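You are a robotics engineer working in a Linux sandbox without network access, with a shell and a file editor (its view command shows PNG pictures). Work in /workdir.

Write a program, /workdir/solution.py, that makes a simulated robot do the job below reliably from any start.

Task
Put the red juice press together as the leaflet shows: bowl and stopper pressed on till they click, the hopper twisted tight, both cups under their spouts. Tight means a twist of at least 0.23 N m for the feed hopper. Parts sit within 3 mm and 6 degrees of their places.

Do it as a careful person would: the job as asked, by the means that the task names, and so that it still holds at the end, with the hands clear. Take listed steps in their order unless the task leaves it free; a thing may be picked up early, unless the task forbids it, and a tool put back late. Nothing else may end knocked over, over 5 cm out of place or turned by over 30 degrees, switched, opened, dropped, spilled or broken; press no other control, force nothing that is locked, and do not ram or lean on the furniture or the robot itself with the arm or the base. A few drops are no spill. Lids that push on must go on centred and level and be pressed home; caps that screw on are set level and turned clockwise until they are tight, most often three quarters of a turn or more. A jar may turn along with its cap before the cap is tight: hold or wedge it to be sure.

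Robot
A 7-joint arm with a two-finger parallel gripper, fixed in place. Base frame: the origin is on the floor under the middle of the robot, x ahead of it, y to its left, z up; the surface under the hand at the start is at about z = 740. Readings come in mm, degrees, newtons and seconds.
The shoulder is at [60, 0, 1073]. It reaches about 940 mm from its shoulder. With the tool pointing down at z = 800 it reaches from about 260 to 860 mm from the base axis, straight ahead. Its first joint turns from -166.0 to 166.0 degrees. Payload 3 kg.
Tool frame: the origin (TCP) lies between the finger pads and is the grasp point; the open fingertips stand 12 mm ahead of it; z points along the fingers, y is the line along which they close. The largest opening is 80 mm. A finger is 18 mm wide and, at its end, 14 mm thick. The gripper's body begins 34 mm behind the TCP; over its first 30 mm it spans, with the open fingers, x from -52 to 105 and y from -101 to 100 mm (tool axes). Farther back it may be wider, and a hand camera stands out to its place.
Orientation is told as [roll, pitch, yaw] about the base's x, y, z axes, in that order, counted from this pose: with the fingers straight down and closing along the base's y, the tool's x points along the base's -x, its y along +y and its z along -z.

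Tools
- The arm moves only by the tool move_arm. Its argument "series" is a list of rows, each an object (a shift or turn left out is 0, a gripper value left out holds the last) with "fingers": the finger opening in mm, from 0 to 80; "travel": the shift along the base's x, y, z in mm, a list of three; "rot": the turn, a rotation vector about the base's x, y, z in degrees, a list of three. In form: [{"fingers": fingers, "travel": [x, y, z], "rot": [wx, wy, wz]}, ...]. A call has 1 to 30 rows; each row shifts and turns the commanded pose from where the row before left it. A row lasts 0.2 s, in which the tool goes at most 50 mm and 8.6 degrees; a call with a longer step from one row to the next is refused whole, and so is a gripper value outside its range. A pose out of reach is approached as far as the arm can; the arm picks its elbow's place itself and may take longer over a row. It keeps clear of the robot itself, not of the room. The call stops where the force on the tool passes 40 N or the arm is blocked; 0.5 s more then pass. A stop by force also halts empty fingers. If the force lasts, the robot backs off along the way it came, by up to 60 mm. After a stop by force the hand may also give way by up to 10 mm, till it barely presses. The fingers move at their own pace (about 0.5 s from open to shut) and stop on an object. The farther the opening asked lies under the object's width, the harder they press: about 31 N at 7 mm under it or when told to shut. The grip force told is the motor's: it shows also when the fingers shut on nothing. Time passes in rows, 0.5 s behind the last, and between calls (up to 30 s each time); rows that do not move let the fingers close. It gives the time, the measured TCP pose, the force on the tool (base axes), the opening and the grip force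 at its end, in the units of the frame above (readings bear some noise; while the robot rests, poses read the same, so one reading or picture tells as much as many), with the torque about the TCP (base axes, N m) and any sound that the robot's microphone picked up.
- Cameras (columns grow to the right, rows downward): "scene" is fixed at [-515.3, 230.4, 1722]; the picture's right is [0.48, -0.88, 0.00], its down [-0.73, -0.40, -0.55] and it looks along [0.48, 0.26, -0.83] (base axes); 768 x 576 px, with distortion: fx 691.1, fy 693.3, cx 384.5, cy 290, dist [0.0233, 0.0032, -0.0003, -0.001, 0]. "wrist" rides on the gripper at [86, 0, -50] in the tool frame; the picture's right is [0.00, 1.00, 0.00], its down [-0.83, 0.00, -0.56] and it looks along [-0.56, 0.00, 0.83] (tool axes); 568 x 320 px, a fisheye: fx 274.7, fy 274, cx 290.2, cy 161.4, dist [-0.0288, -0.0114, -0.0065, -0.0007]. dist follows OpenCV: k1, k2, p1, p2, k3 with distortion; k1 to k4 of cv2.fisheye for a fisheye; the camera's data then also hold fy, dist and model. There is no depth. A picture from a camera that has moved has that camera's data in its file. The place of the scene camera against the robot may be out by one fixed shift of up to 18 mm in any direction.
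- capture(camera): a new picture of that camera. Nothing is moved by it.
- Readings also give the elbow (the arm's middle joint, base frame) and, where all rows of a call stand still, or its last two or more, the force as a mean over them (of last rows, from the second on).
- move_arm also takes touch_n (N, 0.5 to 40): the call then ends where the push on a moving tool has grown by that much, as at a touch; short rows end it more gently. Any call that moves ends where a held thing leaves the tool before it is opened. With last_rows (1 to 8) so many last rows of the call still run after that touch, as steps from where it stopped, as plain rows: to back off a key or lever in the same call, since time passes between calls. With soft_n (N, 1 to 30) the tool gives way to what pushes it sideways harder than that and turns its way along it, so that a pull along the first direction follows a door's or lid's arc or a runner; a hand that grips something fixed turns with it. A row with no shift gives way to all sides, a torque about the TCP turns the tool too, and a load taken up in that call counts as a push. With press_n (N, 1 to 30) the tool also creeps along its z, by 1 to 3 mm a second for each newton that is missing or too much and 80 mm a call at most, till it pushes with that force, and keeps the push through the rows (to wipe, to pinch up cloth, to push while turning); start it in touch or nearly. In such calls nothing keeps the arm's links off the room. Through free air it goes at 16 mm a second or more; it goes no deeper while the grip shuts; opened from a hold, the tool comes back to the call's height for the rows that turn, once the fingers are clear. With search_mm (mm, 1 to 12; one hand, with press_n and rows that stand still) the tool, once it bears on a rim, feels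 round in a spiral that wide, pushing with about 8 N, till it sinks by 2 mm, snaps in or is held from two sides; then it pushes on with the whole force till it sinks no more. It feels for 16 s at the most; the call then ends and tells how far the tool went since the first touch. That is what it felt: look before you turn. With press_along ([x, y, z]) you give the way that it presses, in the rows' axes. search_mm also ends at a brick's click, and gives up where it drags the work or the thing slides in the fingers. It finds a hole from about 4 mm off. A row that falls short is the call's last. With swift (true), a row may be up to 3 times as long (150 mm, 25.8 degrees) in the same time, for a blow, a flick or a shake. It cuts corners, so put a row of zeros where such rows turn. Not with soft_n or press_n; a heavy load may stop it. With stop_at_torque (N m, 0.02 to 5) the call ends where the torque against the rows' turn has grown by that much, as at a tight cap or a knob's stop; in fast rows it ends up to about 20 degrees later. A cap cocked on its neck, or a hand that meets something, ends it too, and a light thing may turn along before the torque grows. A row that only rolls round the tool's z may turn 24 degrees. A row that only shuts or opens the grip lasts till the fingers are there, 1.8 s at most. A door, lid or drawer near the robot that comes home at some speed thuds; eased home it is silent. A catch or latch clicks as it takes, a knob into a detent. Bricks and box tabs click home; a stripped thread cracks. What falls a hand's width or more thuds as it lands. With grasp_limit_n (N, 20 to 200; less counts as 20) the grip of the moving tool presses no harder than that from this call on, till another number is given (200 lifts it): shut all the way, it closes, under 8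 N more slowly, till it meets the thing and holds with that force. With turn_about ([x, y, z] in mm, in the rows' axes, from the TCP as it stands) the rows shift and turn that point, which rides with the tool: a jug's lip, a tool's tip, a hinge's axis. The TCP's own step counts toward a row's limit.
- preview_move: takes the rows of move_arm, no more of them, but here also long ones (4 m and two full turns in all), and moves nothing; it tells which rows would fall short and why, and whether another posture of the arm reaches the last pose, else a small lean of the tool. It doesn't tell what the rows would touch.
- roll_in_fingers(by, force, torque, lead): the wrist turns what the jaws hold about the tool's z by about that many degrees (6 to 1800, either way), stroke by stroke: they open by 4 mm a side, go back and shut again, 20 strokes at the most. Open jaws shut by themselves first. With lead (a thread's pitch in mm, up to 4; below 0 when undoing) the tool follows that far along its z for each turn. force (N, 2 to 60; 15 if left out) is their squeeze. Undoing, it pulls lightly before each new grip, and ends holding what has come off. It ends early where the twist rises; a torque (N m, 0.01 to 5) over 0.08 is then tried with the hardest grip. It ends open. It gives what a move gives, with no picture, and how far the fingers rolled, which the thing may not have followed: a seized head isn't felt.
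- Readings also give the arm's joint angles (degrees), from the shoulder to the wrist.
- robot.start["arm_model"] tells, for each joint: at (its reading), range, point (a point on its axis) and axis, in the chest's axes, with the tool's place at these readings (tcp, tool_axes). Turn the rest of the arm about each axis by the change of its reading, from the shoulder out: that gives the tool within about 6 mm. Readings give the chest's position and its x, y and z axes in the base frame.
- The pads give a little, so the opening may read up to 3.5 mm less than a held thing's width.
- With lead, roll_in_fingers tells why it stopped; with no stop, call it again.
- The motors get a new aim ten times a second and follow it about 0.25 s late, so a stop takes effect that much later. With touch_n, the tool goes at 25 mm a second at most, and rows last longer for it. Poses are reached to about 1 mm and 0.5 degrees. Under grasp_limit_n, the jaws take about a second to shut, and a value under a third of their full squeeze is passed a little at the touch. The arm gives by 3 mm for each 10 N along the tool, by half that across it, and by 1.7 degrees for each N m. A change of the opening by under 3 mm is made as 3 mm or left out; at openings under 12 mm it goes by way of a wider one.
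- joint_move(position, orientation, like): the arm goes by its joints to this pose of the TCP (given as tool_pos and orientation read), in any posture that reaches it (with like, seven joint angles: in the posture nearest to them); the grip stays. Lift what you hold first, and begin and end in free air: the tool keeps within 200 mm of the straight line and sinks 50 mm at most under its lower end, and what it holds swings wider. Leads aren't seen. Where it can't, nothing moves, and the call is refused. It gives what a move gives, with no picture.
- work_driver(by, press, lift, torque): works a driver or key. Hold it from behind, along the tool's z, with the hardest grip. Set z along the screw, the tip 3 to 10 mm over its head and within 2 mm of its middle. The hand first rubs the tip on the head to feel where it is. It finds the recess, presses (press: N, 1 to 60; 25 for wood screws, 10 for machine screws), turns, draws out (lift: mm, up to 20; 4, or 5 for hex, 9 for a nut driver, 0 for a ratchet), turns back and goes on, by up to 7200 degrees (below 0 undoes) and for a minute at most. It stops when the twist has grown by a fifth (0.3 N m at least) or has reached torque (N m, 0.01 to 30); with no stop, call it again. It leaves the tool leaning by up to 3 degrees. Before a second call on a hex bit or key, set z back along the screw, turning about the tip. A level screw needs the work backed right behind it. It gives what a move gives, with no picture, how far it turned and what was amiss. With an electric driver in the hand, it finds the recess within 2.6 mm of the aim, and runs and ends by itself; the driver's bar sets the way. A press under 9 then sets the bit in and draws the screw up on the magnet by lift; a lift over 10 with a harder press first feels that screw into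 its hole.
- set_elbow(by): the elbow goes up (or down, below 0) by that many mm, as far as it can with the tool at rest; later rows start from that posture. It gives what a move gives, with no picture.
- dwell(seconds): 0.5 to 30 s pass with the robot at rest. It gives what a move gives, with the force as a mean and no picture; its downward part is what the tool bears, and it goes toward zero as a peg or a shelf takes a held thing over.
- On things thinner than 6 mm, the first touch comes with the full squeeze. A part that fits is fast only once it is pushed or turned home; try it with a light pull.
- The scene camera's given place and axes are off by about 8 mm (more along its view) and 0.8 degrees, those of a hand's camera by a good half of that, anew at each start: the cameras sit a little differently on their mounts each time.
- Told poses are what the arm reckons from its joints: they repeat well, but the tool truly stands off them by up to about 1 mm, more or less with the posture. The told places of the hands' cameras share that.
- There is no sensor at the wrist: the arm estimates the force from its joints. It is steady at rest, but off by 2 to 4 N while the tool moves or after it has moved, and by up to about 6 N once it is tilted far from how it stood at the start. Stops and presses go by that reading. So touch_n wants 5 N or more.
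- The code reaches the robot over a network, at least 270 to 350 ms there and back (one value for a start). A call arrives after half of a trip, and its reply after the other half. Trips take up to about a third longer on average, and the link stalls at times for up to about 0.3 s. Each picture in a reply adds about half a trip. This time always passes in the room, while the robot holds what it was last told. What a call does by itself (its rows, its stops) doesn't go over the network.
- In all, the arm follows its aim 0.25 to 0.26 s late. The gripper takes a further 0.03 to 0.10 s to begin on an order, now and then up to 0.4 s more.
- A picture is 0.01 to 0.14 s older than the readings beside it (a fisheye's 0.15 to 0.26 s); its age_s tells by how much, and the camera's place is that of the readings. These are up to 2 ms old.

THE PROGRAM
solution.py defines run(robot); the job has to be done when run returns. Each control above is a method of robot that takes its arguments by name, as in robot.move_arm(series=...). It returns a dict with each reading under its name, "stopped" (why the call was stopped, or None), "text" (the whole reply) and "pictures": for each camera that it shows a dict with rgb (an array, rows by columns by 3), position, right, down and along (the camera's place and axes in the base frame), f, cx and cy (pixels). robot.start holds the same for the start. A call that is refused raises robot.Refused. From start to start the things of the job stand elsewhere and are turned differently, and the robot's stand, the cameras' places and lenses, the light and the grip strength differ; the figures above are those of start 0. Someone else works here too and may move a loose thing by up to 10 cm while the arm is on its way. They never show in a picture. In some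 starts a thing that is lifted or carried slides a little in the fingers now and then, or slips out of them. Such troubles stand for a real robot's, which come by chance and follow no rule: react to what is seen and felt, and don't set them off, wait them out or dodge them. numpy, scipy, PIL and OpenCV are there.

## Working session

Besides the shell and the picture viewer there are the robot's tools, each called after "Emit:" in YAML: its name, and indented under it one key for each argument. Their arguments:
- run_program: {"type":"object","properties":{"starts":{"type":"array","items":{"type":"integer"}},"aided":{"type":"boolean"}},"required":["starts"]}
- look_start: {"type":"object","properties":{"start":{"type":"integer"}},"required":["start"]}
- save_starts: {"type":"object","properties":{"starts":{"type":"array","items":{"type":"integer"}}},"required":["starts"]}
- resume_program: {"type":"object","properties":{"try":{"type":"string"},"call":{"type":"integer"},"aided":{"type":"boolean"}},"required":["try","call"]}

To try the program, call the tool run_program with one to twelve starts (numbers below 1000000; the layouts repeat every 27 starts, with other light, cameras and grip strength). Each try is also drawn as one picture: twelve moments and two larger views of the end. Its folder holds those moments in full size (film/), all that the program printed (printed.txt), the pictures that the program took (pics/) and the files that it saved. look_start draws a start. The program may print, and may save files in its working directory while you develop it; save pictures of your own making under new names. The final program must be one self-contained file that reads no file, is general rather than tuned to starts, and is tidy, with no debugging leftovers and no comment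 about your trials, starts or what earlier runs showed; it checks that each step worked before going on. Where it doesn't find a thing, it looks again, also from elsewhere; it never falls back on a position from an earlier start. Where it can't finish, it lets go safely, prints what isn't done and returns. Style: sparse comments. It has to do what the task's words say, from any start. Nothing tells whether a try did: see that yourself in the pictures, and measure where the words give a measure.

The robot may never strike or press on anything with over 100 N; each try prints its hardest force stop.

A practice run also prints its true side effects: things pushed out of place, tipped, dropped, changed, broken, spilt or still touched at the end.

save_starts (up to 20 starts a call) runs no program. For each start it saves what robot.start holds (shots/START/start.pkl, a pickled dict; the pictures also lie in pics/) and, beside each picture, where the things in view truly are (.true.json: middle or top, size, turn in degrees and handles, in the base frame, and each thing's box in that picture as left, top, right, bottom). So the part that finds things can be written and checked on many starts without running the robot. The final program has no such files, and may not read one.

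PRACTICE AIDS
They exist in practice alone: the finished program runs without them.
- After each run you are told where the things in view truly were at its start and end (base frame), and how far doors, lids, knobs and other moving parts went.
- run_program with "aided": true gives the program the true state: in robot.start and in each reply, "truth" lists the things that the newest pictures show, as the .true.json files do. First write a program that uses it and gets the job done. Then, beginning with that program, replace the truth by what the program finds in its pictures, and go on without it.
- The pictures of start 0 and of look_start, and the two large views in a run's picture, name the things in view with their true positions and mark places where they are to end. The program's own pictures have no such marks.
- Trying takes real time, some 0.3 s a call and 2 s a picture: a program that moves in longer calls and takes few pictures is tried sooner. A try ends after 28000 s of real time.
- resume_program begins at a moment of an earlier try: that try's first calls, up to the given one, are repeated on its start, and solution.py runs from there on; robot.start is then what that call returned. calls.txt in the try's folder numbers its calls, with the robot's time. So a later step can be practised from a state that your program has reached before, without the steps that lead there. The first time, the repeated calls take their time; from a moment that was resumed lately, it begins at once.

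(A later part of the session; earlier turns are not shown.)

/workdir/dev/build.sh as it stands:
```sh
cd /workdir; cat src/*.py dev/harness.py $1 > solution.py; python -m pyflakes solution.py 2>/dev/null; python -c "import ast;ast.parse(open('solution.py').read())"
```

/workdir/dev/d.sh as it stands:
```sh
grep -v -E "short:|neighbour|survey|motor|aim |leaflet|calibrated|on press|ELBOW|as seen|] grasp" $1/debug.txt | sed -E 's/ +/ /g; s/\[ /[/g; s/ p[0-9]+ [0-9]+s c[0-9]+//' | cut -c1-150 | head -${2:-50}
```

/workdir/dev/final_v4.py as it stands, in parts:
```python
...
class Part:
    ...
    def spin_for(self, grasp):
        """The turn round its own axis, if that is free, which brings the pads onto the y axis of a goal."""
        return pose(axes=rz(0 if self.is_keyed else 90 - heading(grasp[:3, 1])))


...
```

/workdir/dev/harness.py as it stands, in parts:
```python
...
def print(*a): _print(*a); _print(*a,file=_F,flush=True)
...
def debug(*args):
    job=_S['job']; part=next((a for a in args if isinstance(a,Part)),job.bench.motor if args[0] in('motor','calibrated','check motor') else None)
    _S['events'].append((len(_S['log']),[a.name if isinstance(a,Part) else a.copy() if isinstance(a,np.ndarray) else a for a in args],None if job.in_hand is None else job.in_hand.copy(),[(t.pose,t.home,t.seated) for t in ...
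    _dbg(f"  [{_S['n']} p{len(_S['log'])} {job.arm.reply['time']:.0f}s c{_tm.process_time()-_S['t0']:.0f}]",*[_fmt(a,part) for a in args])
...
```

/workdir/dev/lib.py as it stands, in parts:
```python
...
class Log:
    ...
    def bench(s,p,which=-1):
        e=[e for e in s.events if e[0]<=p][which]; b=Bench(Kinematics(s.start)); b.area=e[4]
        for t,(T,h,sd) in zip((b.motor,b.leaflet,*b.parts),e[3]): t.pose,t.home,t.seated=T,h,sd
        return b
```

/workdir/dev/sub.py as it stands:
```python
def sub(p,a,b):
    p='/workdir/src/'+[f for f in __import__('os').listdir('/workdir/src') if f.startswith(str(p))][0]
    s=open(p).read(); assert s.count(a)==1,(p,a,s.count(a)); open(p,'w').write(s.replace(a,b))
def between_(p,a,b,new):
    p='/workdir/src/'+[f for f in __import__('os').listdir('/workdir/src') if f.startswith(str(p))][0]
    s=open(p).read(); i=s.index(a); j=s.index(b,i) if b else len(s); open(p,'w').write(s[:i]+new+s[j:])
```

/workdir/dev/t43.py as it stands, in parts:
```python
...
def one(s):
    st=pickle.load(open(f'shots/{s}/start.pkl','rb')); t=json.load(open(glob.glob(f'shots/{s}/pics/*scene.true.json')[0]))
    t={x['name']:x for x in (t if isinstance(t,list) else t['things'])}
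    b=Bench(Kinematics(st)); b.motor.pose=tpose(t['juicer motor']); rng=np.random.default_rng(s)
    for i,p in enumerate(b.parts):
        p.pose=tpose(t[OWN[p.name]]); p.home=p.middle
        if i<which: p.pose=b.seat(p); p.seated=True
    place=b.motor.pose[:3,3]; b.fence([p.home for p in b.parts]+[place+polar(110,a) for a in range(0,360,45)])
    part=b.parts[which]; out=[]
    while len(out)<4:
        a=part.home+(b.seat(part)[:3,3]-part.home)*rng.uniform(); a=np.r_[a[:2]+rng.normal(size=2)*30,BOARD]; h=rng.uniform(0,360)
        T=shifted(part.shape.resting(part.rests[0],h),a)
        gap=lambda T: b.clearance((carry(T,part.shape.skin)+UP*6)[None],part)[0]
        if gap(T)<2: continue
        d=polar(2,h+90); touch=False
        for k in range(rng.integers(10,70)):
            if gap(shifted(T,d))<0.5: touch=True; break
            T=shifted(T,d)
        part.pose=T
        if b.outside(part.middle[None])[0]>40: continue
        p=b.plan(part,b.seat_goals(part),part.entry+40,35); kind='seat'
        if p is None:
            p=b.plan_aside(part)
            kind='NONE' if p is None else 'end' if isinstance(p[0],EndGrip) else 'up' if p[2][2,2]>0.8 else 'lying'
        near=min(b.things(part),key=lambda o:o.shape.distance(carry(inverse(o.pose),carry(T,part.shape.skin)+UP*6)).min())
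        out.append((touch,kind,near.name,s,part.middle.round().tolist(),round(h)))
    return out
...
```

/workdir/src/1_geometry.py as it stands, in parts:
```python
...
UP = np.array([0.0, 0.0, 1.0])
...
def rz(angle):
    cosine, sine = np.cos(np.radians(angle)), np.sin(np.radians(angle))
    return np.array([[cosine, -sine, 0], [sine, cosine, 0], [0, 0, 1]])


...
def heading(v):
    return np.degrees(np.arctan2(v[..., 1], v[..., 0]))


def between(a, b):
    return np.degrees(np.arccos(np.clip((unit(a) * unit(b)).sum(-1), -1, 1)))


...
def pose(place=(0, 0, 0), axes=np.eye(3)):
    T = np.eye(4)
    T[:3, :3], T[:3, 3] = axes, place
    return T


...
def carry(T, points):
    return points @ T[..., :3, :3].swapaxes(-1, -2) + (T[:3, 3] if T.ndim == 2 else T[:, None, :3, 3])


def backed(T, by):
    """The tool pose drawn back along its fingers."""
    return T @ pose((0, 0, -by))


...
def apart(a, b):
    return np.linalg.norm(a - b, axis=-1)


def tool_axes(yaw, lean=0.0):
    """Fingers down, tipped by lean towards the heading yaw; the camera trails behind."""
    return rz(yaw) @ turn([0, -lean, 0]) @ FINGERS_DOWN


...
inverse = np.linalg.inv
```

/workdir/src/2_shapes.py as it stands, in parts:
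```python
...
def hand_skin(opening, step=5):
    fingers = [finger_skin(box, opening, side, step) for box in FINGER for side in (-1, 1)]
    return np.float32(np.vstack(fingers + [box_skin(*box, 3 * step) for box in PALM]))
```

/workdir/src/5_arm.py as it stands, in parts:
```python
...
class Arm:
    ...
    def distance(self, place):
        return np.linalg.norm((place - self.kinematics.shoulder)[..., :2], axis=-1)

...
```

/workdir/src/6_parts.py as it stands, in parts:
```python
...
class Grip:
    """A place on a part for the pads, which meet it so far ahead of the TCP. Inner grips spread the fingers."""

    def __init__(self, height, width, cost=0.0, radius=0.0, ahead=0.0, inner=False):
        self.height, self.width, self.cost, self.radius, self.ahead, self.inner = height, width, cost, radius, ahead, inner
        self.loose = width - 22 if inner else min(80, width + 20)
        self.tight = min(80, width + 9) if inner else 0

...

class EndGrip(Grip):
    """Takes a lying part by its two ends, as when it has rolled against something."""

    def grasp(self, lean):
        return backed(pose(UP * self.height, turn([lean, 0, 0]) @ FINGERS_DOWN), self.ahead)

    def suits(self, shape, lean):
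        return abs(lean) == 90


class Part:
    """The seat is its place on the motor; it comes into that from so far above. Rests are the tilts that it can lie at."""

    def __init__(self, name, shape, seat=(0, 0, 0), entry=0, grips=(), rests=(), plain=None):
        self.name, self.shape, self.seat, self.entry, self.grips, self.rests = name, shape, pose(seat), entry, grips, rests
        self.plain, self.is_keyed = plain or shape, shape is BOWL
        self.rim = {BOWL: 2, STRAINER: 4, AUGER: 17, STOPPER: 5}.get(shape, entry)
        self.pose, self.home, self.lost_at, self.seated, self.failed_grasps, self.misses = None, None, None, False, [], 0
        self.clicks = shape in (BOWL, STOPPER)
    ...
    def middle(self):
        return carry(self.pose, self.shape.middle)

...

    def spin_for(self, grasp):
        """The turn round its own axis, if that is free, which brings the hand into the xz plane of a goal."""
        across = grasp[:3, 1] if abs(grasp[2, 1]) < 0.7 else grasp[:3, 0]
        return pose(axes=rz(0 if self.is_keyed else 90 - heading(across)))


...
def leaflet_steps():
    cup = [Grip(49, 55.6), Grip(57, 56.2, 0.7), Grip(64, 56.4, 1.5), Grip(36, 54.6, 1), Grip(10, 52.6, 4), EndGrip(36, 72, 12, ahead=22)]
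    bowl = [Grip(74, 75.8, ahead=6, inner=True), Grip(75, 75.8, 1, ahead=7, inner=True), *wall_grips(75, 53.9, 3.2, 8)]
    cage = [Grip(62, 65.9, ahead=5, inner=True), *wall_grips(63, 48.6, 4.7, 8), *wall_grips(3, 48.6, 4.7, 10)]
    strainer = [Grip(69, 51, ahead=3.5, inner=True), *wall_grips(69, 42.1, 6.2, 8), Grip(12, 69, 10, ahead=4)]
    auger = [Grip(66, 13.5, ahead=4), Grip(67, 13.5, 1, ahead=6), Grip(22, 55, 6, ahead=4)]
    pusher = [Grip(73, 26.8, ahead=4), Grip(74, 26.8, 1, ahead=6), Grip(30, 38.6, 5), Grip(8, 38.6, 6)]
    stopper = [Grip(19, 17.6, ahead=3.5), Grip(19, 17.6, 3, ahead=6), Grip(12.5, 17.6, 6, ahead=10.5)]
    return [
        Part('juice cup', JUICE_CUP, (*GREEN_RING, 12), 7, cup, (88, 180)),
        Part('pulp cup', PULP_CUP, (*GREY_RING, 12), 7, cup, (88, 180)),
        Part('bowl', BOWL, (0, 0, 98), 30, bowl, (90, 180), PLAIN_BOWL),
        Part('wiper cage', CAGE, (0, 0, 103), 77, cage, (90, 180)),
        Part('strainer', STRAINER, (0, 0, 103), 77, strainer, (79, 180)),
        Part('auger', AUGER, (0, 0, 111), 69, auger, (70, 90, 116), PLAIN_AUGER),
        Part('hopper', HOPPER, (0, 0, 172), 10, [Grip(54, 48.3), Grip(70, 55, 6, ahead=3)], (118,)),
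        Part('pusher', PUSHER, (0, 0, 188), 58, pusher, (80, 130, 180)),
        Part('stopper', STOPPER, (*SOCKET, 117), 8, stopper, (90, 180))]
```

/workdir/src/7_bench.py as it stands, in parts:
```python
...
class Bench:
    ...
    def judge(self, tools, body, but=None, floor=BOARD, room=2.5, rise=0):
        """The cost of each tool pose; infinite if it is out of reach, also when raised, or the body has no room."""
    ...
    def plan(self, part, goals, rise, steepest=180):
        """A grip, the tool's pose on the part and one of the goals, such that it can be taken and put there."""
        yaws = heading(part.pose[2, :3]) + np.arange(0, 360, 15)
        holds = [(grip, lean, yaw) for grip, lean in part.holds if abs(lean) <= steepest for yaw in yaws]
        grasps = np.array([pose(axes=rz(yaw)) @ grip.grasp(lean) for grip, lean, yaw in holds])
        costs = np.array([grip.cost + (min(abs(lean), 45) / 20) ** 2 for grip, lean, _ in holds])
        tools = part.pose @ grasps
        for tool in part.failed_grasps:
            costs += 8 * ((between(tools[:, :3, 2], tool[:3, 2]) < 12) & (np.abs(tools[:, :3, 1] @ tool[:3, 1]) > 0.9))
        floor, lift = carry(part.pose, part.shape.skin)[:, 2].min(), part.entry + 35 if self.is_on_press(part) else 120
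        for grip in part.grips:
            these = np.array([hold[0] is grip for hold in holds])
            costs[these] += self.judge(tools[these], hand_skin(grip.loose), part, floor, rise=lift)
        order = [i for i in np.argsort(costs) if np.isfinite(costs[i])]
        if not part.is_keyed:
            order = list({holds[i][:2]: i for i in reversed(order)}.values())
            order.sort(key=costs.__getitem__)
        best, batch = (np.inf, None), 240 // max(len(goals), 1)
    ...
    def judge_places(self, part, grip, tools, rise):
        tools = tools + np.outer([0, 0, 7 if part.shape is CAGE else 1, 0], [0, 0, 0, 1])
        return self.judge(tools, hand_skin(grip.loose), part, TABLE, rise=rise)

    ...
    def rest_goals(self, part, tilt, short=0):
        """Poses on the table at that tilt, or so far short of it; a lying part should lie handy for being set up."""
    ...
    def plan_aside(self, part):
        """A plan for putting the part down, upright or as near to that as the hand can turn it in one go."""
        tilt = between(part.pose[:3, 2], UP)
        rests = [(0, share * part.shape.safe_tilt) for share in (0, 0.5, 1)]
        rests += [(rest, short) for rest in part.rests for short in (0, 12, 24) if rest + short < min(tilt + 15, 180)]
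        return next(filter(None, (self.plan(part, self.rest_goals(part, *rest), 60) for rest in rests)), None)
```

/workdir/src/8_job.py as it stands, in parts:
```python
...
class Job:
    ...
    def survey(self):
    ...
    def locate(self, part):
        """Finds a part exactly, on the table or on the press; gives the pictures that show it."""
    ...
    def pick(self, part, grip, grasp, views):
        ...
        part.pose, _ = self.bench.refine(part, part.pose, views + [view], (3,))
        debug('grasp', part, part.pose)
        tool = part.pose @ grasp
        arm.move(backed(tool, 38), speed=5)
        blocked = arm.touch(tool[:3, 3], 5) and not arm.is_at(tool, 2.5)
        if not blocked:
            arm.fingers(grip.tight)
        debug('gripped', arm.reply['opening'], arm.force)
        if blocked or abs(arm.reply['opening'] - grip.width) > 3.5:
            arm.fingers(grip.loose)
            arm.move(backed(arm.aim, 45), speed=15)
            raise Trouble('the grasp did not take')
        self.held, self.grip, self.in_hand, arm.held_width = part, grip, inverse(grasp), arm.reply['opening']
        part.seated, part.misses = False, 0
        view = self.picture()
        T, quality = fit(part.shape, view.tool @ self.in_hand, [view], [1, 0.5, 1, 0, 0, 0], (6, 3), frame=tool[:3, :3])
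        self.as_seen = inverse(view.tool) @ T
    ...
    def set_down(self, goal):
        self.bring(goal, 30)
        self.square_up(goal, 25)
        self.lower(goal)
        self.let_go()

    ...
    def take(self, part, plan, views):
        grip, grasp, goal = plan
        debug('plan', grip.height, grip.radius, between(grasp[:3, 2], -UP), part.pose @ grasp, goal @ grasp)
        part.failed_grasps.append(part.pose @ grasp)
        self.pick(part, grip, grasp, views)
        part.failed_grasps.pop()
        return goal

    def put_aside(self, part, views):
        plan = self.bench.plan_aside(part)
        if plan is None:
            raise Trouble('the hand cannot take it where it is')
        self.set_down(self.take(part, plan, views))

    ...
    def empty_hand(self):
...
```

```bash
cd /workdir; python3 - <<'E'
exec(open('/workdir/dev/sub.py').read())
between_(6,'class EndGrip','class Part:','')
sub(6,""", EndGrip(36, 72, 12, ahead=22)]""","]")
sub(6,'''        """The turn round its own axis, if that is free, which brings the hand into the xz plane of a goal."""
        across = grasp[:3, 1] if abs(grasp[2, 1]) < 0.7 else grasp[:3, 0]
        return pose(axes=rz(0 if self.is_keyed else 90 - heading(across)))''',
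'''        """The turn round its own axis, if that is free, which brings the pads onto the y axis of a goal."""
        return pose(axes=rz(0 if self.is_keyed else 90 - heading(grasp[:3, 1])))''')
sub(6,'''radius=0.0, ahead=0.0, inner=False):
        self.height, self.width, self.cost, self.radius, self.ahead, self.inner = height, width, cost, radius, ahead, inner
        self.loose = width - 22 if inner else min(80, width + 20)
''','''radius=0.0, ahead=0.0, inner=False, play=3.5):
        self.height, self.width, self.cost, self.radius, self.ahead, self.inner = height, width, cost, radius, ahead, inner
        self.play, self.loose = play, width - 22 if inner else min(80, width + 20)
''')
sub(8,"abs(arm.reply['opening'] - grip.width) > 3.5:","abs(arm.reply['opening'] - grip.width) > grip.play:")
sub(7,'''        for tool in part.failed_grasps:
            costs += 8 * ((between(tools[:, :3, 2], tool[:3, 2]) < 12) & (np.abs(tools[:, :3, 1] @ tool[:3, 1]) > 0.9))
''','''        costs += part.doubts(tools)
''')
sub(6,'''    def spin_for(self''','''    def doubts(self, tools):
        """A cost for the tool poses that are like a grasp that has failed."""
        return 8 * sum((between(tools[:, :3, 2], tool[:3, 2]) < 12) & (np.abs(tools[:, :3, 1] @ tool[:3, 1]) > 0.9)
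                       for tool in self.failed_grasps)

    def spin_for(self''')
open('/workdir/src/7_bench.py','a').write('''
    def plan_anyhow(self, part):
        """Where no proper grip has room, any hold will do that gets the part into the open as it lies."""
        shape, rest = part.shape, self.rest_goals(part, between(part.pose[:3, 2], UP))
        goals = [goal @ pose(axes=rz(heading(goal[2, :3]) - heading(part.pose[2, :3]))) for goal, _ in rest]
        holds = np.array(list(product((0.3, 1, 1.7), range(0, 360, 15), range(-50, 51, 10), (4, 10, 20))))
        tools = np.array([backed(pose(carry(part.pose, share * shape.middle), tool_axes(heading(part.pose[:3, 2]) + yaw, lean)), back)
                          for share, yaw, lean, back in holds])
        grasps, floor, options = inverse(part.pose) @ tools, carry(part.pose, shape.skin)[:, 2].min(), []
        costs = 6 * np.abs(holds[:, 0] - 1) + 3 * np.abs(np.sin(np.radians(2 * holds[:, 1]))) + holds[:, 3] / 4 + part.doubts(tools)
        for grip in (Grip(0, width, play=0.7 * width) for width in (16, 36, 60)):
            fits = shape.distance(carry(grasps, np.linspace((0, -grip.width / 2, 9), (0, grip.width / 2, 9), 30))).min(1) < -1
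            for by in (0, 10, 20):
                fits[fits] = shape.distance(carry(backed(grasps[fits], by), hand_skin(grip.loose))).min(1) > 2
            totals = costs[fits] + self.judge(tools[fits], hand_skin(grip.loose), part, floor, 1.5, 120)
            options += [(total, grip, grasp) for total, grasp in zip(totals, grasps[fits]) if np.isfinite(total)]
        for _, grip, grasp in sorted(options, key=lambda option: option[0])[:20 * bool(goals)]:
            totals = self.judge_places(part, grip, goals @ grasp, 60) + [extra for _, extra in rest]
            if np.isfinite(totals).any():
                return grip, grasp, goals[totals.argmin()]
''')
sub(8,"plan = self.bench.plan_aside(part)\n","plan = self.bench.plan_aside(part) or self.bench.plan_anyhow(part)\n")
s=open('dev/t43.py').read()
s=s.replace("""            kind='NONE' if p is None else 'end' if isinstance(p[0],EndGrip) else 'up' if p[2][2,2]>0.8 else 'lying'
""","""            kind='NONE' if p is None else 'up' if p[2][2,2]>0.8 else 'lying'
            if p is None:
                t0=time.time(); p=b.plan_anyhow(part)
                if p: kind='any'
""").replace("part.middle.round().tolist(),round(h))","carry(inverse(b.motor.pose),part.middle).round().tolist(),round(h-heading(b.motor.pose[:3,0]))%360,round(apart(part.middle[:2],[60,0])))")
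open('dev/t43.py','w').write(s)
E
for i in 0 8 ; do echo part $i; OMP_NUM_THREADS=1 timeout 280 python3 dev/t43.py $i | cut -c1-220 | head -24; done
```

```text
part 0
[((False, 'NONE'), 1), ((False, 'any'), 1), ((False, 'lying'), 33), ((False, 'up'), 48), ((True, 'any'), 4), ((True, 'lying'), 18), ((True, 'up'), 3)]
(False, 'NONE', 'bowl', 2, [-66.0, -194.0, 36.0], 127, 887)
part 8
[((False, 'NONE'), 1), ((False, 'any'), 20), ((False, 'lying'), 33), ((False, 'up'), 39), ((True, 'NONE'), 9), ((True, 'any'), 6)]
(True, 'NONE', 'motor', 1, [-32.0, -103.0, 17.0], 89, 681)
(True, 'NONE', 'motor', 2, [28.0, -90.0, 17.0], 295, 762)
(False, 'NONE', 'motor', 2, [0.0, -104.0, 17.0], 25, 792)
(True, 'NONE', 'motor', 6, [-71.0, -27.0, 17.0], 290, 613)
(True, 'NONE', 'motor', 13, [-75.0, -25.0, 17.0], 234, 689)
(True, 'NONE', 'motor', 15, [-90.0, -44.0, 17.0], 246, 631)
(True, 'NONE', 'motor', 18, [-62.0, 45.0, 17.0], 201, 601)
(True, 'NONE', 'motor', 21, [-71.0, -33.0, 17.0], 256, 673)
(True, 'NONE', 'motor', 24, [-89.0, -44.0, 17.0], 228, 670)
(True, 'NONE', 'motor', 24, [-70.0, 37.0, 17.0], 310, 739)
```

```bash
cd /workdir; for i in 5 7 3 6; do echo part $i; OMP_NUM_THREADS=1 timeout 140 python3 dev/t43.py $i | cut -c1-250 | head -12; done
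```

```text
part 5
[((False, 'any'), 2), ((False, 'lying'), 7), ((False, 'seat'), 34), ((False, 'up'), 31), ((True, 'NONE'), 2), ((True, 'any'), 8), ((True, 'lying'), 9), ((True, 'seat'), 9), ((True, 'up'), 6)]
(True, 'NONE', 'motor', 16, [92.0, -3.0, 44.0], 104, 579)
(True, 'NONE', 'motor', 21, [-86.0, 35.0, 44.0], 256, 604)
part 7
[((False, 'NONE'), 1), ((False, 'any'), 2), ((False, 'lying'), 30), ((False, 'seat'), 19), ((False, 'up'), 34), ((True, 'NONE'), 5), ((True, 'any'), 5), ((True, 'lying'), 9), ((True, 'seat'), 2), ((True, 'up'), 1)]
(True, 'NONE', 'pulp cup', 8, [8.0, -105.0, 34.0], 349, 690)
(True, 'NONE', 'pulp cup', 8, [8.0, -117.0, 34.0], 17, 691)
(True, 'NONE', 'pulp cup', 11, [15.0, -123.0, 34.0], 6, 582)
(True, 'NONE', 'motor', 12, [94.0, 18.0, 34.0], 108, 777)
(False, 'NONE', 'motor', 13, [84.0, 142.0, 34.0], 49, 824)
(True, 'NONE', 'motor', 21, [-86.0, 4.0, 34.0], 256, 635)
part 3
[((False, 'NONE'), 19), ((False, 'lying'), 32), ((False, 'up'), 43), ((True, 'NONE'), 5), ((True, 'lying'), 3), ((True, 'up'), 6)]
(True, 'NONE', 'stopper', 2, [94.0, -219.0, 59.0], 254, 757)
(True, 'NONE', 'juice cup', 2, [-2.0, -144.0, 59.0], 80, 809)
(False, 'NONE', 'stopper', 3, [-263.0, -119.0, 59.0], 306, 693)
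(False, 'NONE', 'stopper', 6, [-409.0, -142.0, 59.0], 328, 702)
(False, 'NONE', 'stopper', 6, [-351.0, -125.0, 59.0], 318, 673)
(False, 'NONE', 'stopper', 8, [-59.0, 269.0, 59.0], 17, 709)
(False, 'NONE', 'stopper', 9, [-164.0, -24.0, 59.0], 141, 717)
(False, 'NONE', 'motor', 9, [-156.0, 123.0, 59.0], 358, 848)
(True, 'NONE', 'stopper', 9, [-200.0, -104.0, 59.0], 325, 664)
(False, 'NONE', 'motor', 10, [-222.0, 34.0, 59.0], 345, 758)
(False, 'NONE', 'stopper', 11, [-14.0, 194.0, 59.0], 283, 744)
part 6
[((False, 'NONE'), 19), ((False, 'any'), 12), ((False, 'lying'), 28), ((False, 'up'), 20), ((True, 'NONE'), 22), ((True, 'any'), 4), ((True, 'lying'), 2), ((True, 'up'), 1)]
(True, 'NONE', 'pusher', 0, [153.0, 21.0, 51.0], 260, 559)
(False, 'NONE', 'motor', 1, [-105.0, 89.0, 51.0], 326, 492)
(True, 'NONE', 'pusher', 2, [4.0, 283.0, 50.0], 172, 749)
(True, 'NONE', 'motor', 2, [-49.0, 119.0, 51.0], 127, 795)
(False, 'NONE', 'motor', 2, [96.0, 142.0, 50.0], 264, 648)
(False, 'NONE', 'motor', 2, [57.0, 142.0, 50.0], 177, 688)
(True, 'NONE', 'pusher', 3, [276.0, -63.0, 51.0], 100, 643)
(True, 'NONE', 'pulp cup', 3, [121.0, -34.0, 51.0], 144, 655)
(True, 'NONE', 'pusher', 4, [231.0, 31.0, 50.0], 113, 700)
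(False, 'NONE', 'pusher', 4, [225.0, 113.0, 50.0], 70, 778)
(False, 'NONE', 'pusher', 7, [273.0, -40.0, 51.0], 152, 564)
```

```bash
cd /workdir; cat > dev/endtest.py <<'E'
_rng=np.random.default_rng(5)
def _assemble(self):
    self.survey(); b=self.bench
    for part in (b.parts[8],b.parts[0],b.parts[5],b.parts[7]):
        for k in range(5 if part is b.stopper else 3):
            try:
                if self.held: self.empty_hand()
                views=self.locate(part)
                if between(part.pose[:3,2],UP)<50:
                    plan=b.plan(part,b.rest_goals(part,part.rests[0]),60) or b.plan(part,b.rest_goals(part,part.rests[0]-20),60)
                else:
                    part.doubts=lambda tools: _rng.uniform(0,12,len(tools))
                    plan=b.plan_anyhow(part); del part.doubts
                    if plan: debug('ANY',plan[0].width,plan[1][:3,3],between(plan[1][:3,1],UP),between(plan[1][:3,2],UP))
                if plan is None: print('no plan'); continue
                self.set_down(self.take(part,plan,views))
            except Trouble as t: print(part.name,t)
Job.assemble=_assemble
E
sh dev/build.sh dev/endtest.py
```

```text
(no output)
```

Emit:
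run_program:
  starts: [3,21]
  aided: true

```text
start 3: the program ran to its end; ended at 800 s after 450 calls; force stops 1, the hardest at 40 N; side effects: none; picture: runs/091_start3/film.png
truly, at the start (base frame, mm): juicer motor middle [406.0, 580.0, 804.0], turned -42.0 degrees; juice cup middle [67.0, 579.0, 784.0], turned -118.0 degrees; pulp cup middle [429.0, 174.0, 782.0], turned -137.0 degrees; wiper cage middle [-6.0, 772.0, 782.0], turned -62.0 degrees; strainer basket middle [631.0, 172.0, 785.0], turned 58.0 degrees; auger middle [524.0, 334.0, 784.0], turned 106.0 degrees; pusher middle [561.0, 420.0, 788.0], turned -42.0 degrees; juicing bowl middle [232.0, 794.0, 789.0], turned 63.0 degrees; feed hopper middle [673.0, 372.0, 785.0], turned -43.0 degrees; spout stopper middle [104.0, 745.0, 759.0], turned 168.0 degrees
truly, at the end (base frame, mm): juicer motor middle [406.0, 580.0, 804.0], turned -42.0 degrees; juice cup middle [66.0, 579.0, 775.0], turned 48.0 degrees; pulp cup middle [429.0, 174.0, 782.0], turned -137.0 degrees; wiper cage middle [-6.0, 772.0, 782.0], turned -62.0 degrees; strainer basket middle [631.0, 172.0, 785.0], turned 58.0 degrees; auger middle [483.0, 328.0, 773.0], turned -130.0 degrees; pusher middle [534.0, 427.0, 774.0], turned 3.0 degrees; juicing bowl middle [232.0, 794.0, 789.0], turned 63.0 degrees; feed hopper middle [673.0, 372.0, 785.0], turned -43.0 degrees; spout stopper middle [178.0, 530.0, 749.0], turned 90.0 degrees; white draining board middle [561.0, 299.0, 744.0], turned -42.0 degrees
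no plan
auger the grasp did not take
Not done: juice cup, pulp cup, bowl, wiper cage, strainer, auger, hopper, pusher, stopper

start 21: the program ran to its end; ended at 677 s after 356 calls; force stops 0; side effects: none; picture: runs/091_start21/film.png
truly, at the start (base frame, mm): juicer motor middle [442.0, 556.0, 804.0], turned 136.0 degrees; juice cup middle [48.0, 543.0, 781.0], turned -102.0 degrees; pulp cup middle [454.0, 180.0, 784.0], turned 130.0 degrees; wiper cage middle [146.0, 623.0, 782.0], turned -55.0 degrees; strainer basket middle [606.0, 163.0, 785.0], turned 14.0 degrees; auger middle [447.0, 302.0, 784.0], turned 7.0 degrees; pusher middle [565.0, 370.0, 788.0], turned -40.0 degrees; juicing bowl middle [218.0, 748.0, 789.0], turned -45.0 degrees; feed hopper middle [756.0, 268.0, 785.0], turned 166.0 degrees; spout stopper middle [275.0, 629.0, 759.0], turned 105.0 degrees; white draining board middle [581.0, 280.0, 744.0], turned -42.0 degrees
truly, at the end (base frame, mm): juicer motor middle [442.0, 556.0, 804.0], turned 136.0 degrees; juice cup middle [301.0, 352.0, 767.0], turned 81.0 degrees; pulp cup middle [454.0, 180.0, 784.0], turned 130.0 degrees; wiper cage middle [146.0, 623.0, 782.0], turned -55.0 degrees; strainer basket middle [606.0, 163.0, 785.0], turned 14.0 degrees; auger middle [446.0, 307.0, 777.0], turned 60.0 degrees; pusher middle [567.0, 369.0, 773.0], turned 30.0 degrees; juicing bowl middle [218.0, 748.0, 789.0], turned -45.0 degrees; feed hopper middle [756.0, 268.0, 785.0], turned 166.0 degrees; spout stopper middle [275.0, 629.0, 759.0], turned 105.0 degrees; white draining board middle [581.0, 280.0, 744.0], turned -42.0 degrees
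no plan
no plan
no plan
no plan
no plan
auger the grasp did not take
Not done: juice cup, pulp cup, bowl, wiper cage, strainer, auger, hopper, pusher, stopper
```

```bash
cd /workdir; for s in 3 21; do sh dev/d.sh $(ls -d runs/*_start$s | tail -1) 130 | grep -v "before grasp\|plan " | cut -c1-130; done
```

```text
 [52] locate stopper <[103.6 745.1 748.6] [-0. 0. -0.] err[-0.4 0.1 0.6] tilt 0/0> 0.80
no plan
 [61] locate stopper <[103.6 744.8 748.6] [-0. 0. 0.] err[-0.4 -0.2 0.6] tilt 0/0> 0.78
 [70] gripped 17.20 [0.2 0.5 -0.5]
 [77] inspect stopper <[169.1 534.3 782.4] [24.6 65.7 -16.8] err[-0. -0.9 0.2] tilt 70/70> 0.52 0.59 [0.13 -0.11 -1.85]
 [80] lowered -5.84 [1. 1.7 2.1] True
 [92] locate stopper <[177.6 541.5 751.1] [-61. -42.8 -70.8] err[-0.1 -1.2 0.7] tilt 97/90> 0.49
 [92] ANY 16 [-8.6 4.94 9.73] 104.88 82.73
 [102] gripped 16.80 [0.2 -1. -0.4]
 [109] inspect stopper <[169. 534.9 789.7] [-60.3 -41.9 -71.6] err[1.4 -2.6 -0.6] tilt 97/90> 0.42 0.45 [-1.16 1.12 -1.21]
 [112] lowered -8.38 [0.3 0.2 1.7] True
 [124] locate stopper <[169. 538.7 750.4] [-84. -61.8 -63.3] err[-0.2 -1. 1.1] tilt 92/90> 0.53
 [124] ANY 16 [-7.69 6.38 10.72] 164.92 88.42
 [133] gripped 21.40 [0. 1.2 0.9]
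 [140] inspect stopper <[168.8 524.2 787.1] [-9.9 44.2 -76.7] err[0.3 -0.3 -0.2] tilt 91/86> 0.48 0.52 [-0.69 2.84 -2.29]
 [143] lowered -7.87 [0.4 -0.9 2.5] True
 [156] locate stopper <[169.7 523. 750.2] [59.3 43.7 -77.8] err[0.3 -0.7 1. ] tilt 91/90> 0.47
 [156] ANY 16 [-8.55 -4.94 12.6 ] 90.00 99.19
 [165] gripped 16.80 [1.1 0.9 1.7]
 [172] inspect stopper <[168.2 529.2 787.7] [30.1 0.1 -89.4] err[0.2 -0.8 0.5] tilt 91/89> 0.40 0.48 [2.59 0.1 -2.56]
 [175] lowered -6.64 [1. 0.7 1.9] True
 [188] locate juice cup <[66.8 578.4 748.8] [0. -0. -0.] err[-0.2 -0.6 0.8] tilt 0/0> 0.40
 [197] gripped 55.80 [-0.7 0.3 1. ]
 [204] inspect juice cup <[31.1 578.2 803.2] [92.1 47.9 95.8] err[1.1 -0.8 -0.4] tilt 88/88> 0.21 0.23 [0.55 -0.45 0.55]
 [206] lowered 0.26 [0.7 0.5 3.1] True
 [218] locate juice cup <[29.1 576.2 773.1] [0. 86.1 -0. ] err[-0. -0.8 0.5] tilt 86/87> 0.24
 [218] ANY 60 [-3.99 0. 36.27] 90.00 93.86
 [227] gripped 53.80 [1.1 0.1 0.1]
 [234] inspect juice cup <[35.2 596.8 803.7] [22.6 84.2 -24. ] err[-0.7 -0.2 1. ] tilt 86/87> 0.45 0.51 [-0.15 -0.06 0.43]
 [236] lowered 0.17 [0. -0.5 2.1] True
 [248] locate juice cup <[35.1 597. 773.4] [43.9 75.6 -0.2] err[0.2 -0.2 0. ] tilt 87/88> 0.19
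 [248] ANY 60 [-3.46 2. 36.18] 90.00 92.56
 [257] gripped 53.80 [-0.2 -1.2 1. ]
 [264] inspect juice cup <[34.6 596. 803.4] [43.6 75.8 0.3] err[-0.2 -0.9 -0. ] tilt 87/87> 0.50 0.51 [-0.04 -0.17 0.06]
 [266] lowered 0.63 [-0.3 -0.5 1.3] True
 [278] locate auger <[523.1 333. 748. ] [-0. 0. 95.1] err[-0.9 -1. 0. ] tilt 0/0> 0.38
 STOP stopped in row 1: the force on the tool passed its limit at 40 N (the readings are from af 286
 [287] gripped 13.50 [0.6 -0.3 0.2]
 [294] inspect auger <[522.4 302.9 799.1] [-82.1 2.8 106.7] err[-0.7 -0.5 0.3] tilt 69/70> 0.43 0.49 [-0.89 0.58 -1.48]
 [296] lowered 0.94 [0.2 0.5 1.4] True
 [308] locate auger <[558.5 357.6 777.4] [48. -95.7 -105.1] err[-0.1 -0.1 1.2] tilt 87/87> 0.25
 [317] locate auger <[558.7 357.3 778.2] [-18. -90.9 -49.6] err[0.3 -0.2 0.9] tilt 89/87> 0.29
 [317] ANY 60 [18.74 6.98 36.42] 1.20 91.20
 [326] gripped 53.10 [1.7 0.5 3.7]
 [333] inspect auger <[524.9 301.5 806.3] [-8. -90.8 -39.3] err[6.8 -3.6 3. ] tilt 89/101> 0.16 0.18 [0.16 0.54 -5.72]
 [335] lowered 2.66 [-0.7 1.1 1.6] True
 [347] locate auger <[511.2 312.8 788.3] [30.6 30.5 57.3] err[-0.6 -0.9 0. ] tilt 115/114> 0.38
 [347] ANY 36 [2.08 3.4 36.34] 90.00 94.89
 [354] gripped 56.10 [0.5 0.1 -0.5]
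auger the grasp did not take
 [366] locate pusher <[560.7 421.3 748.8] [0. 0. -0.] err[-0.3 -0.7 0.8] tilt 0/0> 0.44
 [375] gripped 26.70 [0.6 -0.3 0. ]
 [382] inspect pusher <[143.8 654. 796.6] [-48.1 81.1 -97.7] err[1. -0.6 0.5] tilt 80/80> 0.54 0.59 [-0.33 -0.5 0.5 ]
 [384] lowered 1.50 [-0.4 1. 1.7] True
 [397] locate pusher <[145.2 657.7 767.2] [38. 69.6 1.6] err[0.1 -0.6 0.6] tilt 79/80> 0.21
 [397] ANY 60 [-3.42 1.94 40.74] 75.26 100.66
 [406] gripped 38.60 [0.6 0. 3. ]
 [414] inspect pusher <[549.4 388.6 789.2] [-69.6 70.3 121.6] err[2. -2.7 -3.4] tilt 76/80> 0.16 0.27 [1.24 -1. -6.46]
 [416] lowered -1.54 [0.6 1. -0.4] True
 [429] locate pusher <[552.6 396.1 766.5] [-59.5 -52.1 1.3] err[-0.6 -0.7 0.1] tilt 79/80> 0.25
 [429] ANY 60 [2.54 -2.99 40.76] 75.28 100.92
 [438] gripped 38.30 [-1. 0.3 0.4]
 [445] inspect pusher <[548.3 389.6 796.7] [-64.7 -45.5 -9. ] err[-0.2 -0.3 1.3] tilt 79/80> 0.11 0.18 [-2.8 10.54 -18.28]
 [447] lowered 1.64 [1.2 0.2 1.5] True
Not done: juice cup, pulp cup, bowl, wiper cage, strainer, auger, hopper, pusher, stopper
 [55] locate stopper <[274.6 628.8 747.1] [0. -0. 0.] err[-0.4 -0.2 -0.9] tilt 0/0> 0.75
no plan
 [65] locate stopper <[274.5 628.3 747.2] [-0. 0. 0.] err[-0.5 -0.7 -0.8] tilt 0/0> 0.71
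no plan
 [74] locate stopper <[274.3 628.4 746.9] [-0. -0. 0.] err[-0.7 -0.6 -1.1] tilt 0/0> 0.75
no plan
 [83] locate stopper <[274.6 628.2 747.1] [-0. 0. 0.] err[-0.4 -0.8 -0.9] tilt 0/0> 0.74
no plan
 [92] locate stopper <[274.3 628.5 747.2] [-0. -0. 0.] err[-0.7 -0.5 -0.8] tilt 0/0> 0.76
no plan
 [102] locate juice cup <[52.8 549.2 744.6] [10.1 -9.5 0.1] err[-1.1 -0.1 -1.4] tilt 14/14> 0.30
 [111] gripped 55.80 [1.1 -1. -0.3]
 [118] inspect juice cup <[347.2 344.6 803.7] [-21.6 -86.5 -25.1] err[-0. -0.5 -1.2] tilt 88/88> 0.20 0.25 [0.07 0.22 -1.32]
 [120] lowered -9.45 [0.4 -2.1 0.7] True
 [132] locate juice cup <[349.6 347.6 763.6] [-43.2 -75. 0.1] err[-0.6 -0.5 -1.2] tilt 87/88> 0.15
 [132] ANY 60 [3.37 -1.95 36.93] 90.00 103.40
 [142] gripped 54.20 [-0.6 -3.2 -3.6]
 [149] inspect juice cup <[176.1 467. 803.6] [-106.5 29. -113.3] err[0. -0.1 -1.2] tilt 86/87> 0.50 0.50 [-0.06 0. 0.03]
 [151] lowered -9.84 [0.5 -1.9 -0.5] True
 [163] locate juice cup <[175.3 477.3 763.7] [-0.8 87.2 0.8] err[-0.8 -0. -1.5] tilt 87/88> 0.20
 [163] ANY 60 [-4. -0. 36.19] 104.98 92.75
 [172] gripped 54.20 [-0.5 -1.9 0. ]
 [179] inspect juice cup <[348.1 343.5 804. ] [-107.4 28.7 112.7] err[3. -3.5 -1.3] tilt 87/89> 0.15 0.22 [-0.72 0.09 -2.03]
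 [181] lowered -8.61 [0.3 -0.5 -1.9] True
 [193] locate auger <[446.2 302. 747.4] [0. 0. 23.6] err[-0.8 0. -0.6] tilt 0/0> 0.32
 [202] gripped 13.50 [-0.9 -1.5 -0.2]
 [209] inspect auger <[461.8 274.5 802. ] [-64.5 -27.4 12. ] err[-1. 0.8 -1.6] tilt 70/70> 0.47 0.53 [-0.5 0.39 -1.26]
 [211] lowered -1.19 [-1.8 -3.5 -1. ] True
 [223] locate auger <[460.9 280.4 774.4] [-69.8 -51. -1.4] err[-0.8 -0.2 -1.3] tilt 86/87> 0.29
 [223] ANY 60 [2.92 -2.72 36.25] 3.60 93.55
 [232] gripped 72.20 [0.2 -2.4 -1.2]
 [239] inspect auger <[476.9 284.7 805.7] [-57.2 -65.5 18.5] err[-0.4 -0.6 -1.1] tilt 86/87> 0.36 0.36 [-0. -0.15 -0.16]
 [241] lowered -1.08 [1.1 -1.9 0.9] True
 [253] locate auger <[478.8 288.2 775.6] [-64.5 -60.6 27.2] err[-0.4 0. -0.8] tilt 87/87> 0.27
 [253] ANY 36 [1.76 -3.59 36.18] 90.00 92.58
 [261] gripped 56.50 [-3.1 -4.3 2.2]
auger the grasp did not take
 [274] locate pusher <[564.7 370.1 747.4] [-0. 0. 0.] err[-0.3 0.1 -0.6] tilt 0/0> 0.37
 [283] gripped 26.80 [-0.8 -1.9 -1.5]
 [290] inspect pusher <[530.5 390.2 797.3] [-50.4 80.7 -100.3] err[-0.5 -0.6 0.2] tilt 80/80> 0.37 0.42 [-0.22 0.63 -1.17]
 [292] lowered -0.03 [0.5 -2.4 0.7] True
 [305] locate pusher <[529.3 386.7 764.6] [41.3 68.6 -1.2] err[-0.2 -0.1 -1.6] tilt 80/80> 0.30
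 [305] ANY 36 [-3.4 1.99 40.69] 90.00 99.89
 [314] gripped 37.50 [-0.5 -2.9 0. ]
 [321] inspect pusher <[530.3 390. 796.8] [40. 69.2 0.1] err[-0.6 0.4 -1.2] tilt 80/80> 0.62 0.62 [0.07 0.1 -0.01]
 [323] lowered -2.37 [0.4 -2.5 -0.4] True
 [335] locate pusher <[530.5 390.7 764.5] [39.9 69.2 0. ] err[-0.4 0.1 -1.4] tilt 80/80> 0.33
 [335] ANY 60 [-3.41 1.97 40.71] 104.76 100.17
 [344] gripped 40.50 [-0.4 -1.9 -0.3]
 [351] inspect pusher <[582.4 340.1 792.3] [-73.7 72.6 119. ] err[-2.8 1.9 -6.8] tilt 80/80> 0.16 0.26 [-1.85 2.91 -5.55]
 [353] lowered -7.50 [-0.9 -0.2 0.8] True
Not done: juice cup, pulp cup, bowl, wiper cage, strainer, auger, hopper, pusher, stopper
```

```bash
cd /workdir; python3 - <<'E'
exec(open('/workdir/dev/sub.py').read())
sub(7,"shape, rest = part.shape, self.rest_goals","shape, rest = part.plain, self.rest_goals")
E
sh dev/build.sh
```

```text
(no output)
```

Emit:
run_program:
  starts: [341,335]
  aided: true

```text
start 341: the program ran to its end; ended at 1012 s after 603 calls; force stops 0; side effects: none; picture: runs/092_start341/film.png
truly, at the start (base frame, mm): juicer motor middle [476.0, -371.0, 804.0], turned 136.0 degrees; juice cup middle [514.0, -168.0, 784.0], turned -49.0 degrees; pulp cup middle [222.0, -373.0, 781.0], turned -57.0 degrees; wiper cage middle [727.0, -10.0, 781.0], turned 174.0 degrees; strainer basket middle [151.0, -651.0, 785.0], turned -157.0 degrees; auger middle [264.0, -476.0, 784.0], turned -3.0 degrees; pusher middle [400.0, -587.0, 788.0], turned -71.0 degrees; juicing bowl middle [816.0, -209.0, 789.0], turned -122.0 degrees; feed hopper middle [330.0, -757.0, 785.0], turned 27.0 degrees; spout stopper middle [668.0, -377.0, 751.0], turned -163.0 degrees; teal draining board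 middle [689.0, -173.0, 744.0], turned -128.0 degrees
truly, at the end (base frame, mm): juicer motor middle [476.0, -371.0, 804.0], turned 136.0 degrees; juice cup middle [564.0, -378.0, 788.0], turned 30.0 degrees; pulp cup middle [465.0, -284.0, 788.0], turned 66.0 degrees; pusher middle [457.0, -390.0, 968.0], turned -160.0 degrees; juicing bowl middle [465.0, -382.0, 879.0], turned 136.0 degrees; feed hopper middle [457.0, -391.0, 949.0], turned -4.0 degrees; spout stopper middle [537.0, -381.0, 868.0], turned -92.0 degrees
auger: it has moved
stopper: the grasp did not take
The juice press is assembled.

start 335: the program ran to its end; ended at 752 s after 450 calls; force stops 0; side effects: none; picture: runs/092_start335/film.png
truly, at the start (base frame, mm): juicer motor middle [248.0, 583.0, 804.0], turned 40.0 degrees; juice cup middle [-74.0, 665.0, 784.0], turned -1.0 degrees; pulp cup middle [286.0, 262.0, 782.0], turned -101.0 degrees; wiper cage middle [-75.0, 824.0, 782.0], turned -55.0 degrees; strainer basket middle [523.0, 216.0, 785.0], turned -49.0 degrees; auger middle [359.0, 350.0, 784.0], turned 98.0 degrees; pusher middle [451.0, 500.0, 788.0], turned -101.0 degrees; juicing bowl middle [69.0, 850.0, 789.0], turned -55.0 degrees; feed hopper middle [595.0, 353.0, 785.0], turned 162.0 degrees; spout stopper middle [-16.0, 731.0, 759.0], turned 94.0 degrees; white draining board middle [460.0, 344.0, 744.0], turned -46.0 degrees
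truly, at the end (base frame, mm): juicer motor middle [248.0, 583.0, 804.0], turned 40.0 degrees; juice cup middle [232.0, 498.0, 788.0], turned -147.0 degrees; pulp cup middle [336.0, 586.0, 788.0], turned 148.0 degrees; pusher middle [230.0, 603.0, 968.0], turned -93.0 degrees; juicing bowl middle [238.0, 595.0, 879.0], turned 40.0 degrees; feed hopper middle [231.0, 603.0, 949.0], turned -49.0 degrees; spout stopper middle [231.0, 523.0, 868.0], turned 35.0 degrees
The juice press is assembled.
```

```bash
cd /workdir; sh dev/d.sh $(ls -d runs/*_start341 | tail -1) 400 | grep -v "before grasp\|pressed" | awk '/locate hopper/{f=1} f' | cut -c1-150 | head -120
```

```text
 [320] locate hopper <[331.6 -755.8 747.1] [-0. -0. 0.] err[1.6 1.2 -0.9] tilt 0/0> 0.49
 [320] plan 54 0.00 10.00 <[331.6 -755.8 801.1] [-87. -10. -0.5]> <[457.5 -389.7 964.9] [-28.6 -4.8 -8.8]>
 [329] gripped 48.80 [-0.7 -0.4 2.9]
 [336] inspect hopper <[457.3 -388.9 946.4] [0.1 0.1 58.6] err[-0.6 1.1 -0.6] tilt 0/0> 0.75 0.76 [0.23 -0.1 -0.21]
 [338] lowered 6.35 [0.3 -1.1 -0.6] False
 [338] inserted hopper <[457.8 -389.5 917.2] [0.1 0.1 58.6] err[-0.1 0.5 -0.8] tilt 0/0> 6.35
 [351] verify hopper <[457.3 -389.9 913.2] [0.1 0.1 136.4] err[0.4 1.1 -1.8] tilt 0/0> 0.53 True
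 [355] hopper hopper <[456.9 -389.8 914.2] [0. -0. 136.4] err[-0.1 1.2 -0.8] tilt 0/0> 0.71 0.00
 [358] centre -0.87 0.71
 [360] centre 0.19 0.71
 [371] gripped 48.00 [-4.5 3.8 18. ] [0.17, 0.01, 0.02] [0.44 -0.34 43.72]
 [372] twisted <[457.6 -390.4 951.9] [-2.1 0. 0.2]> [-6.2 0.9 9.9] [0.27, 0.16, 0.23] None
 [373] twisted <[457.6 -390.4 951.5] [-13.9 0. 0.2]> [-5.8 0.8 11.3] [0.27, -0.11, 0.27] None
 STOP stopped in row 7: the torque grew by the amount asked; the commanded pose is now the measu 374
 [374] twisted <[457.7 -390.4 951.5] [-15.2 0. 0.1]> [-0.7 -0.6 0.2] [0.15, -0.13, 0.03] stopped in row 7: the torque g
 STOP stopped in row 4: the torque grew by the amount asked; the commanded pose is now the measu 375
 [375] twisted <[457.7 -390.4 951.5] [-15.2 0. 0.1]> [-0.8 -0.3 0.4] [0.15, -0.13, 0.02] stopped in row 4: the torque g
 [388] locate pusher <[401.2 -586.2 747.2] [-0. 0. -0.] err[1.2 0.8 -0.8] tilt 0/0> 0.46
 [388] plan 73 0.00 10.00 <[400.7 -586.7 824.1] [-134.3 7.2 -7. ]> <[456.9 -389.3 1003.7] [136.4 -6.9 -7.2]>
 [396] gripped 26.60 [-0.7 -0.1 1.6]
 [404] inspect pusher <[457.3 -389.6 1010.2] [-0.1 -0.3 -89.3] err[0.3 0.6 -0.8] tilt 0/0> 0.51 0.57 [0.78 -0.27 0.13]
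 [406] lowered 0.13 [0.2 0.4 1.2] True
 [406] inserted pusher <[457.6 -390.3 926.9] [-0.2 -0.2 -89.3] err[0.6 -0.2 -1.1] tilt 0/0> 0.13
 [417] verify pusher <[457.3 -389.5 926.5] [-0.5 0.4 136.4] err[0.2 0.8 -1.5] tilt 0/0> 0.16 True
 [429] bowl bowl <[457.7 -389.5 836.6] [0. -0. 136.4] err[0.2 0.5 -1.4] tilt 0/0 yaw 0.4>
 [440] locate stopper <[668. -375.5 761.4] [-0. -0. -0.] err[-0. 1.5 -0.6] tilt 180/180> 0.77
 [440] plan 12.50 0.00 130.00 <[670. -367.8 755.6] [75. -48.3 13. ]> <[150. -650.9 768. ] [30. 14. -24.2]>
 [448] gripped 37.60 [1.9 1.6 2.8]
stopper: the grasp did not take
 [464] bowl bowl <[457.6 -389.8 836.8] [0. -0. 136.5] err[0.2 0.1 -1.2] tilt 0/0 yaw 0.5>
 [475] locate stopper <[668.3 -375.7 761.6] [-0. 0. -0.] err[0.3 1.3 -0.4] tilt 180/180> 0.73
 [475] plan 12.50 0.00 130.00 <[673. -369.2 755.9] [54.2 -40.6 29.2]> <[150. -650.9 768. ] [30. 14. -24.2]>
 [484] gripped 16.50 [3.6 5.7 5. ]
 [491] inspect stopper <[143. -655.2 787.8] [-24.3 39.3 -67.3] err[0.3 0.3 -0.5] tilt 102/103> 0.22 0.60 [-0.27 0.02 -3.17]
 [493] lowered -0.65 [-0.3 1.2 0.4] True
 [508] bowl bowl <[457.3 -389.9 836.9] [0. -0. 136.5] err[-0.1 0.1 -1.1] tilt 0/0 yaw 0.5>
 [519] locate stopper <[142.5 -655.6 755.4] [-43.9 78.1 -0.9] err[1.1 0.7 -1.5] tilt 90/90> 0.55
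 [519] plan 12.50 0.00 40.00 <[160.5 -645.8 762.3] [28.8 -23.9 43.5]> <[265. -480.6 769.6] [90. 34.3 -0. ]>
 [528] gripped 16.90 [3.6 1.2 -1. ]
 [536] inspect stopper <[264.5 -475.5 779.2] [-5.1 2.8 60.1] err[0.5 0.5 1.1] tilt 6/3> 0.32 0.42 [0.02 0.02 0.64]
 [538] lowered 0.67 [-0.2 1.2 0.1] True
 [553] bowl bowl <[457.6 -389.7 836.5] [0. -0. 136.3] err[0.2 0.3 -1.5] tilt 0/0 yaw 0.3>
 [564] locate stopper <[265.2 -475.9 746.9] [0. 0. -0.] err[0.2 1.1 -1.1] tilt 0/0> 0.72
 [564] plan 19 0.00 15.00 <[264.4 -476.2 769.3] [20.4 5.2 -14.1]> <[537.7 -381.2 878.1] [166.3 3.5 14.6]>
 [573] gripped 16.90 [0.3 -1.7 -0.4]
 [581] inspect stopper <[537.5 -381.4 886.7] [-0.1 -0.3 145.7] err[0.5 0.5 -1.3] tilt 0/0> 0.10 0.53 [-0.11 0.04 -1.93]
 [583] lowered 0.81 [-0.5 -0.3 1. ] True
 HEARD snap 587
 [588] inserted stopper <[537.5 -380.8 855.3] [-0.4 0.5 145.7] err[0.5 0.2 -1.7] tilt 0/0> -0.39
 [602] verify stopper <[537. -380.4 855.2] [-0. 0.1 136.4] err[-0. 0.6 -1.8] tilt 0/0> 0.54 True
The juice press is assembled.
```

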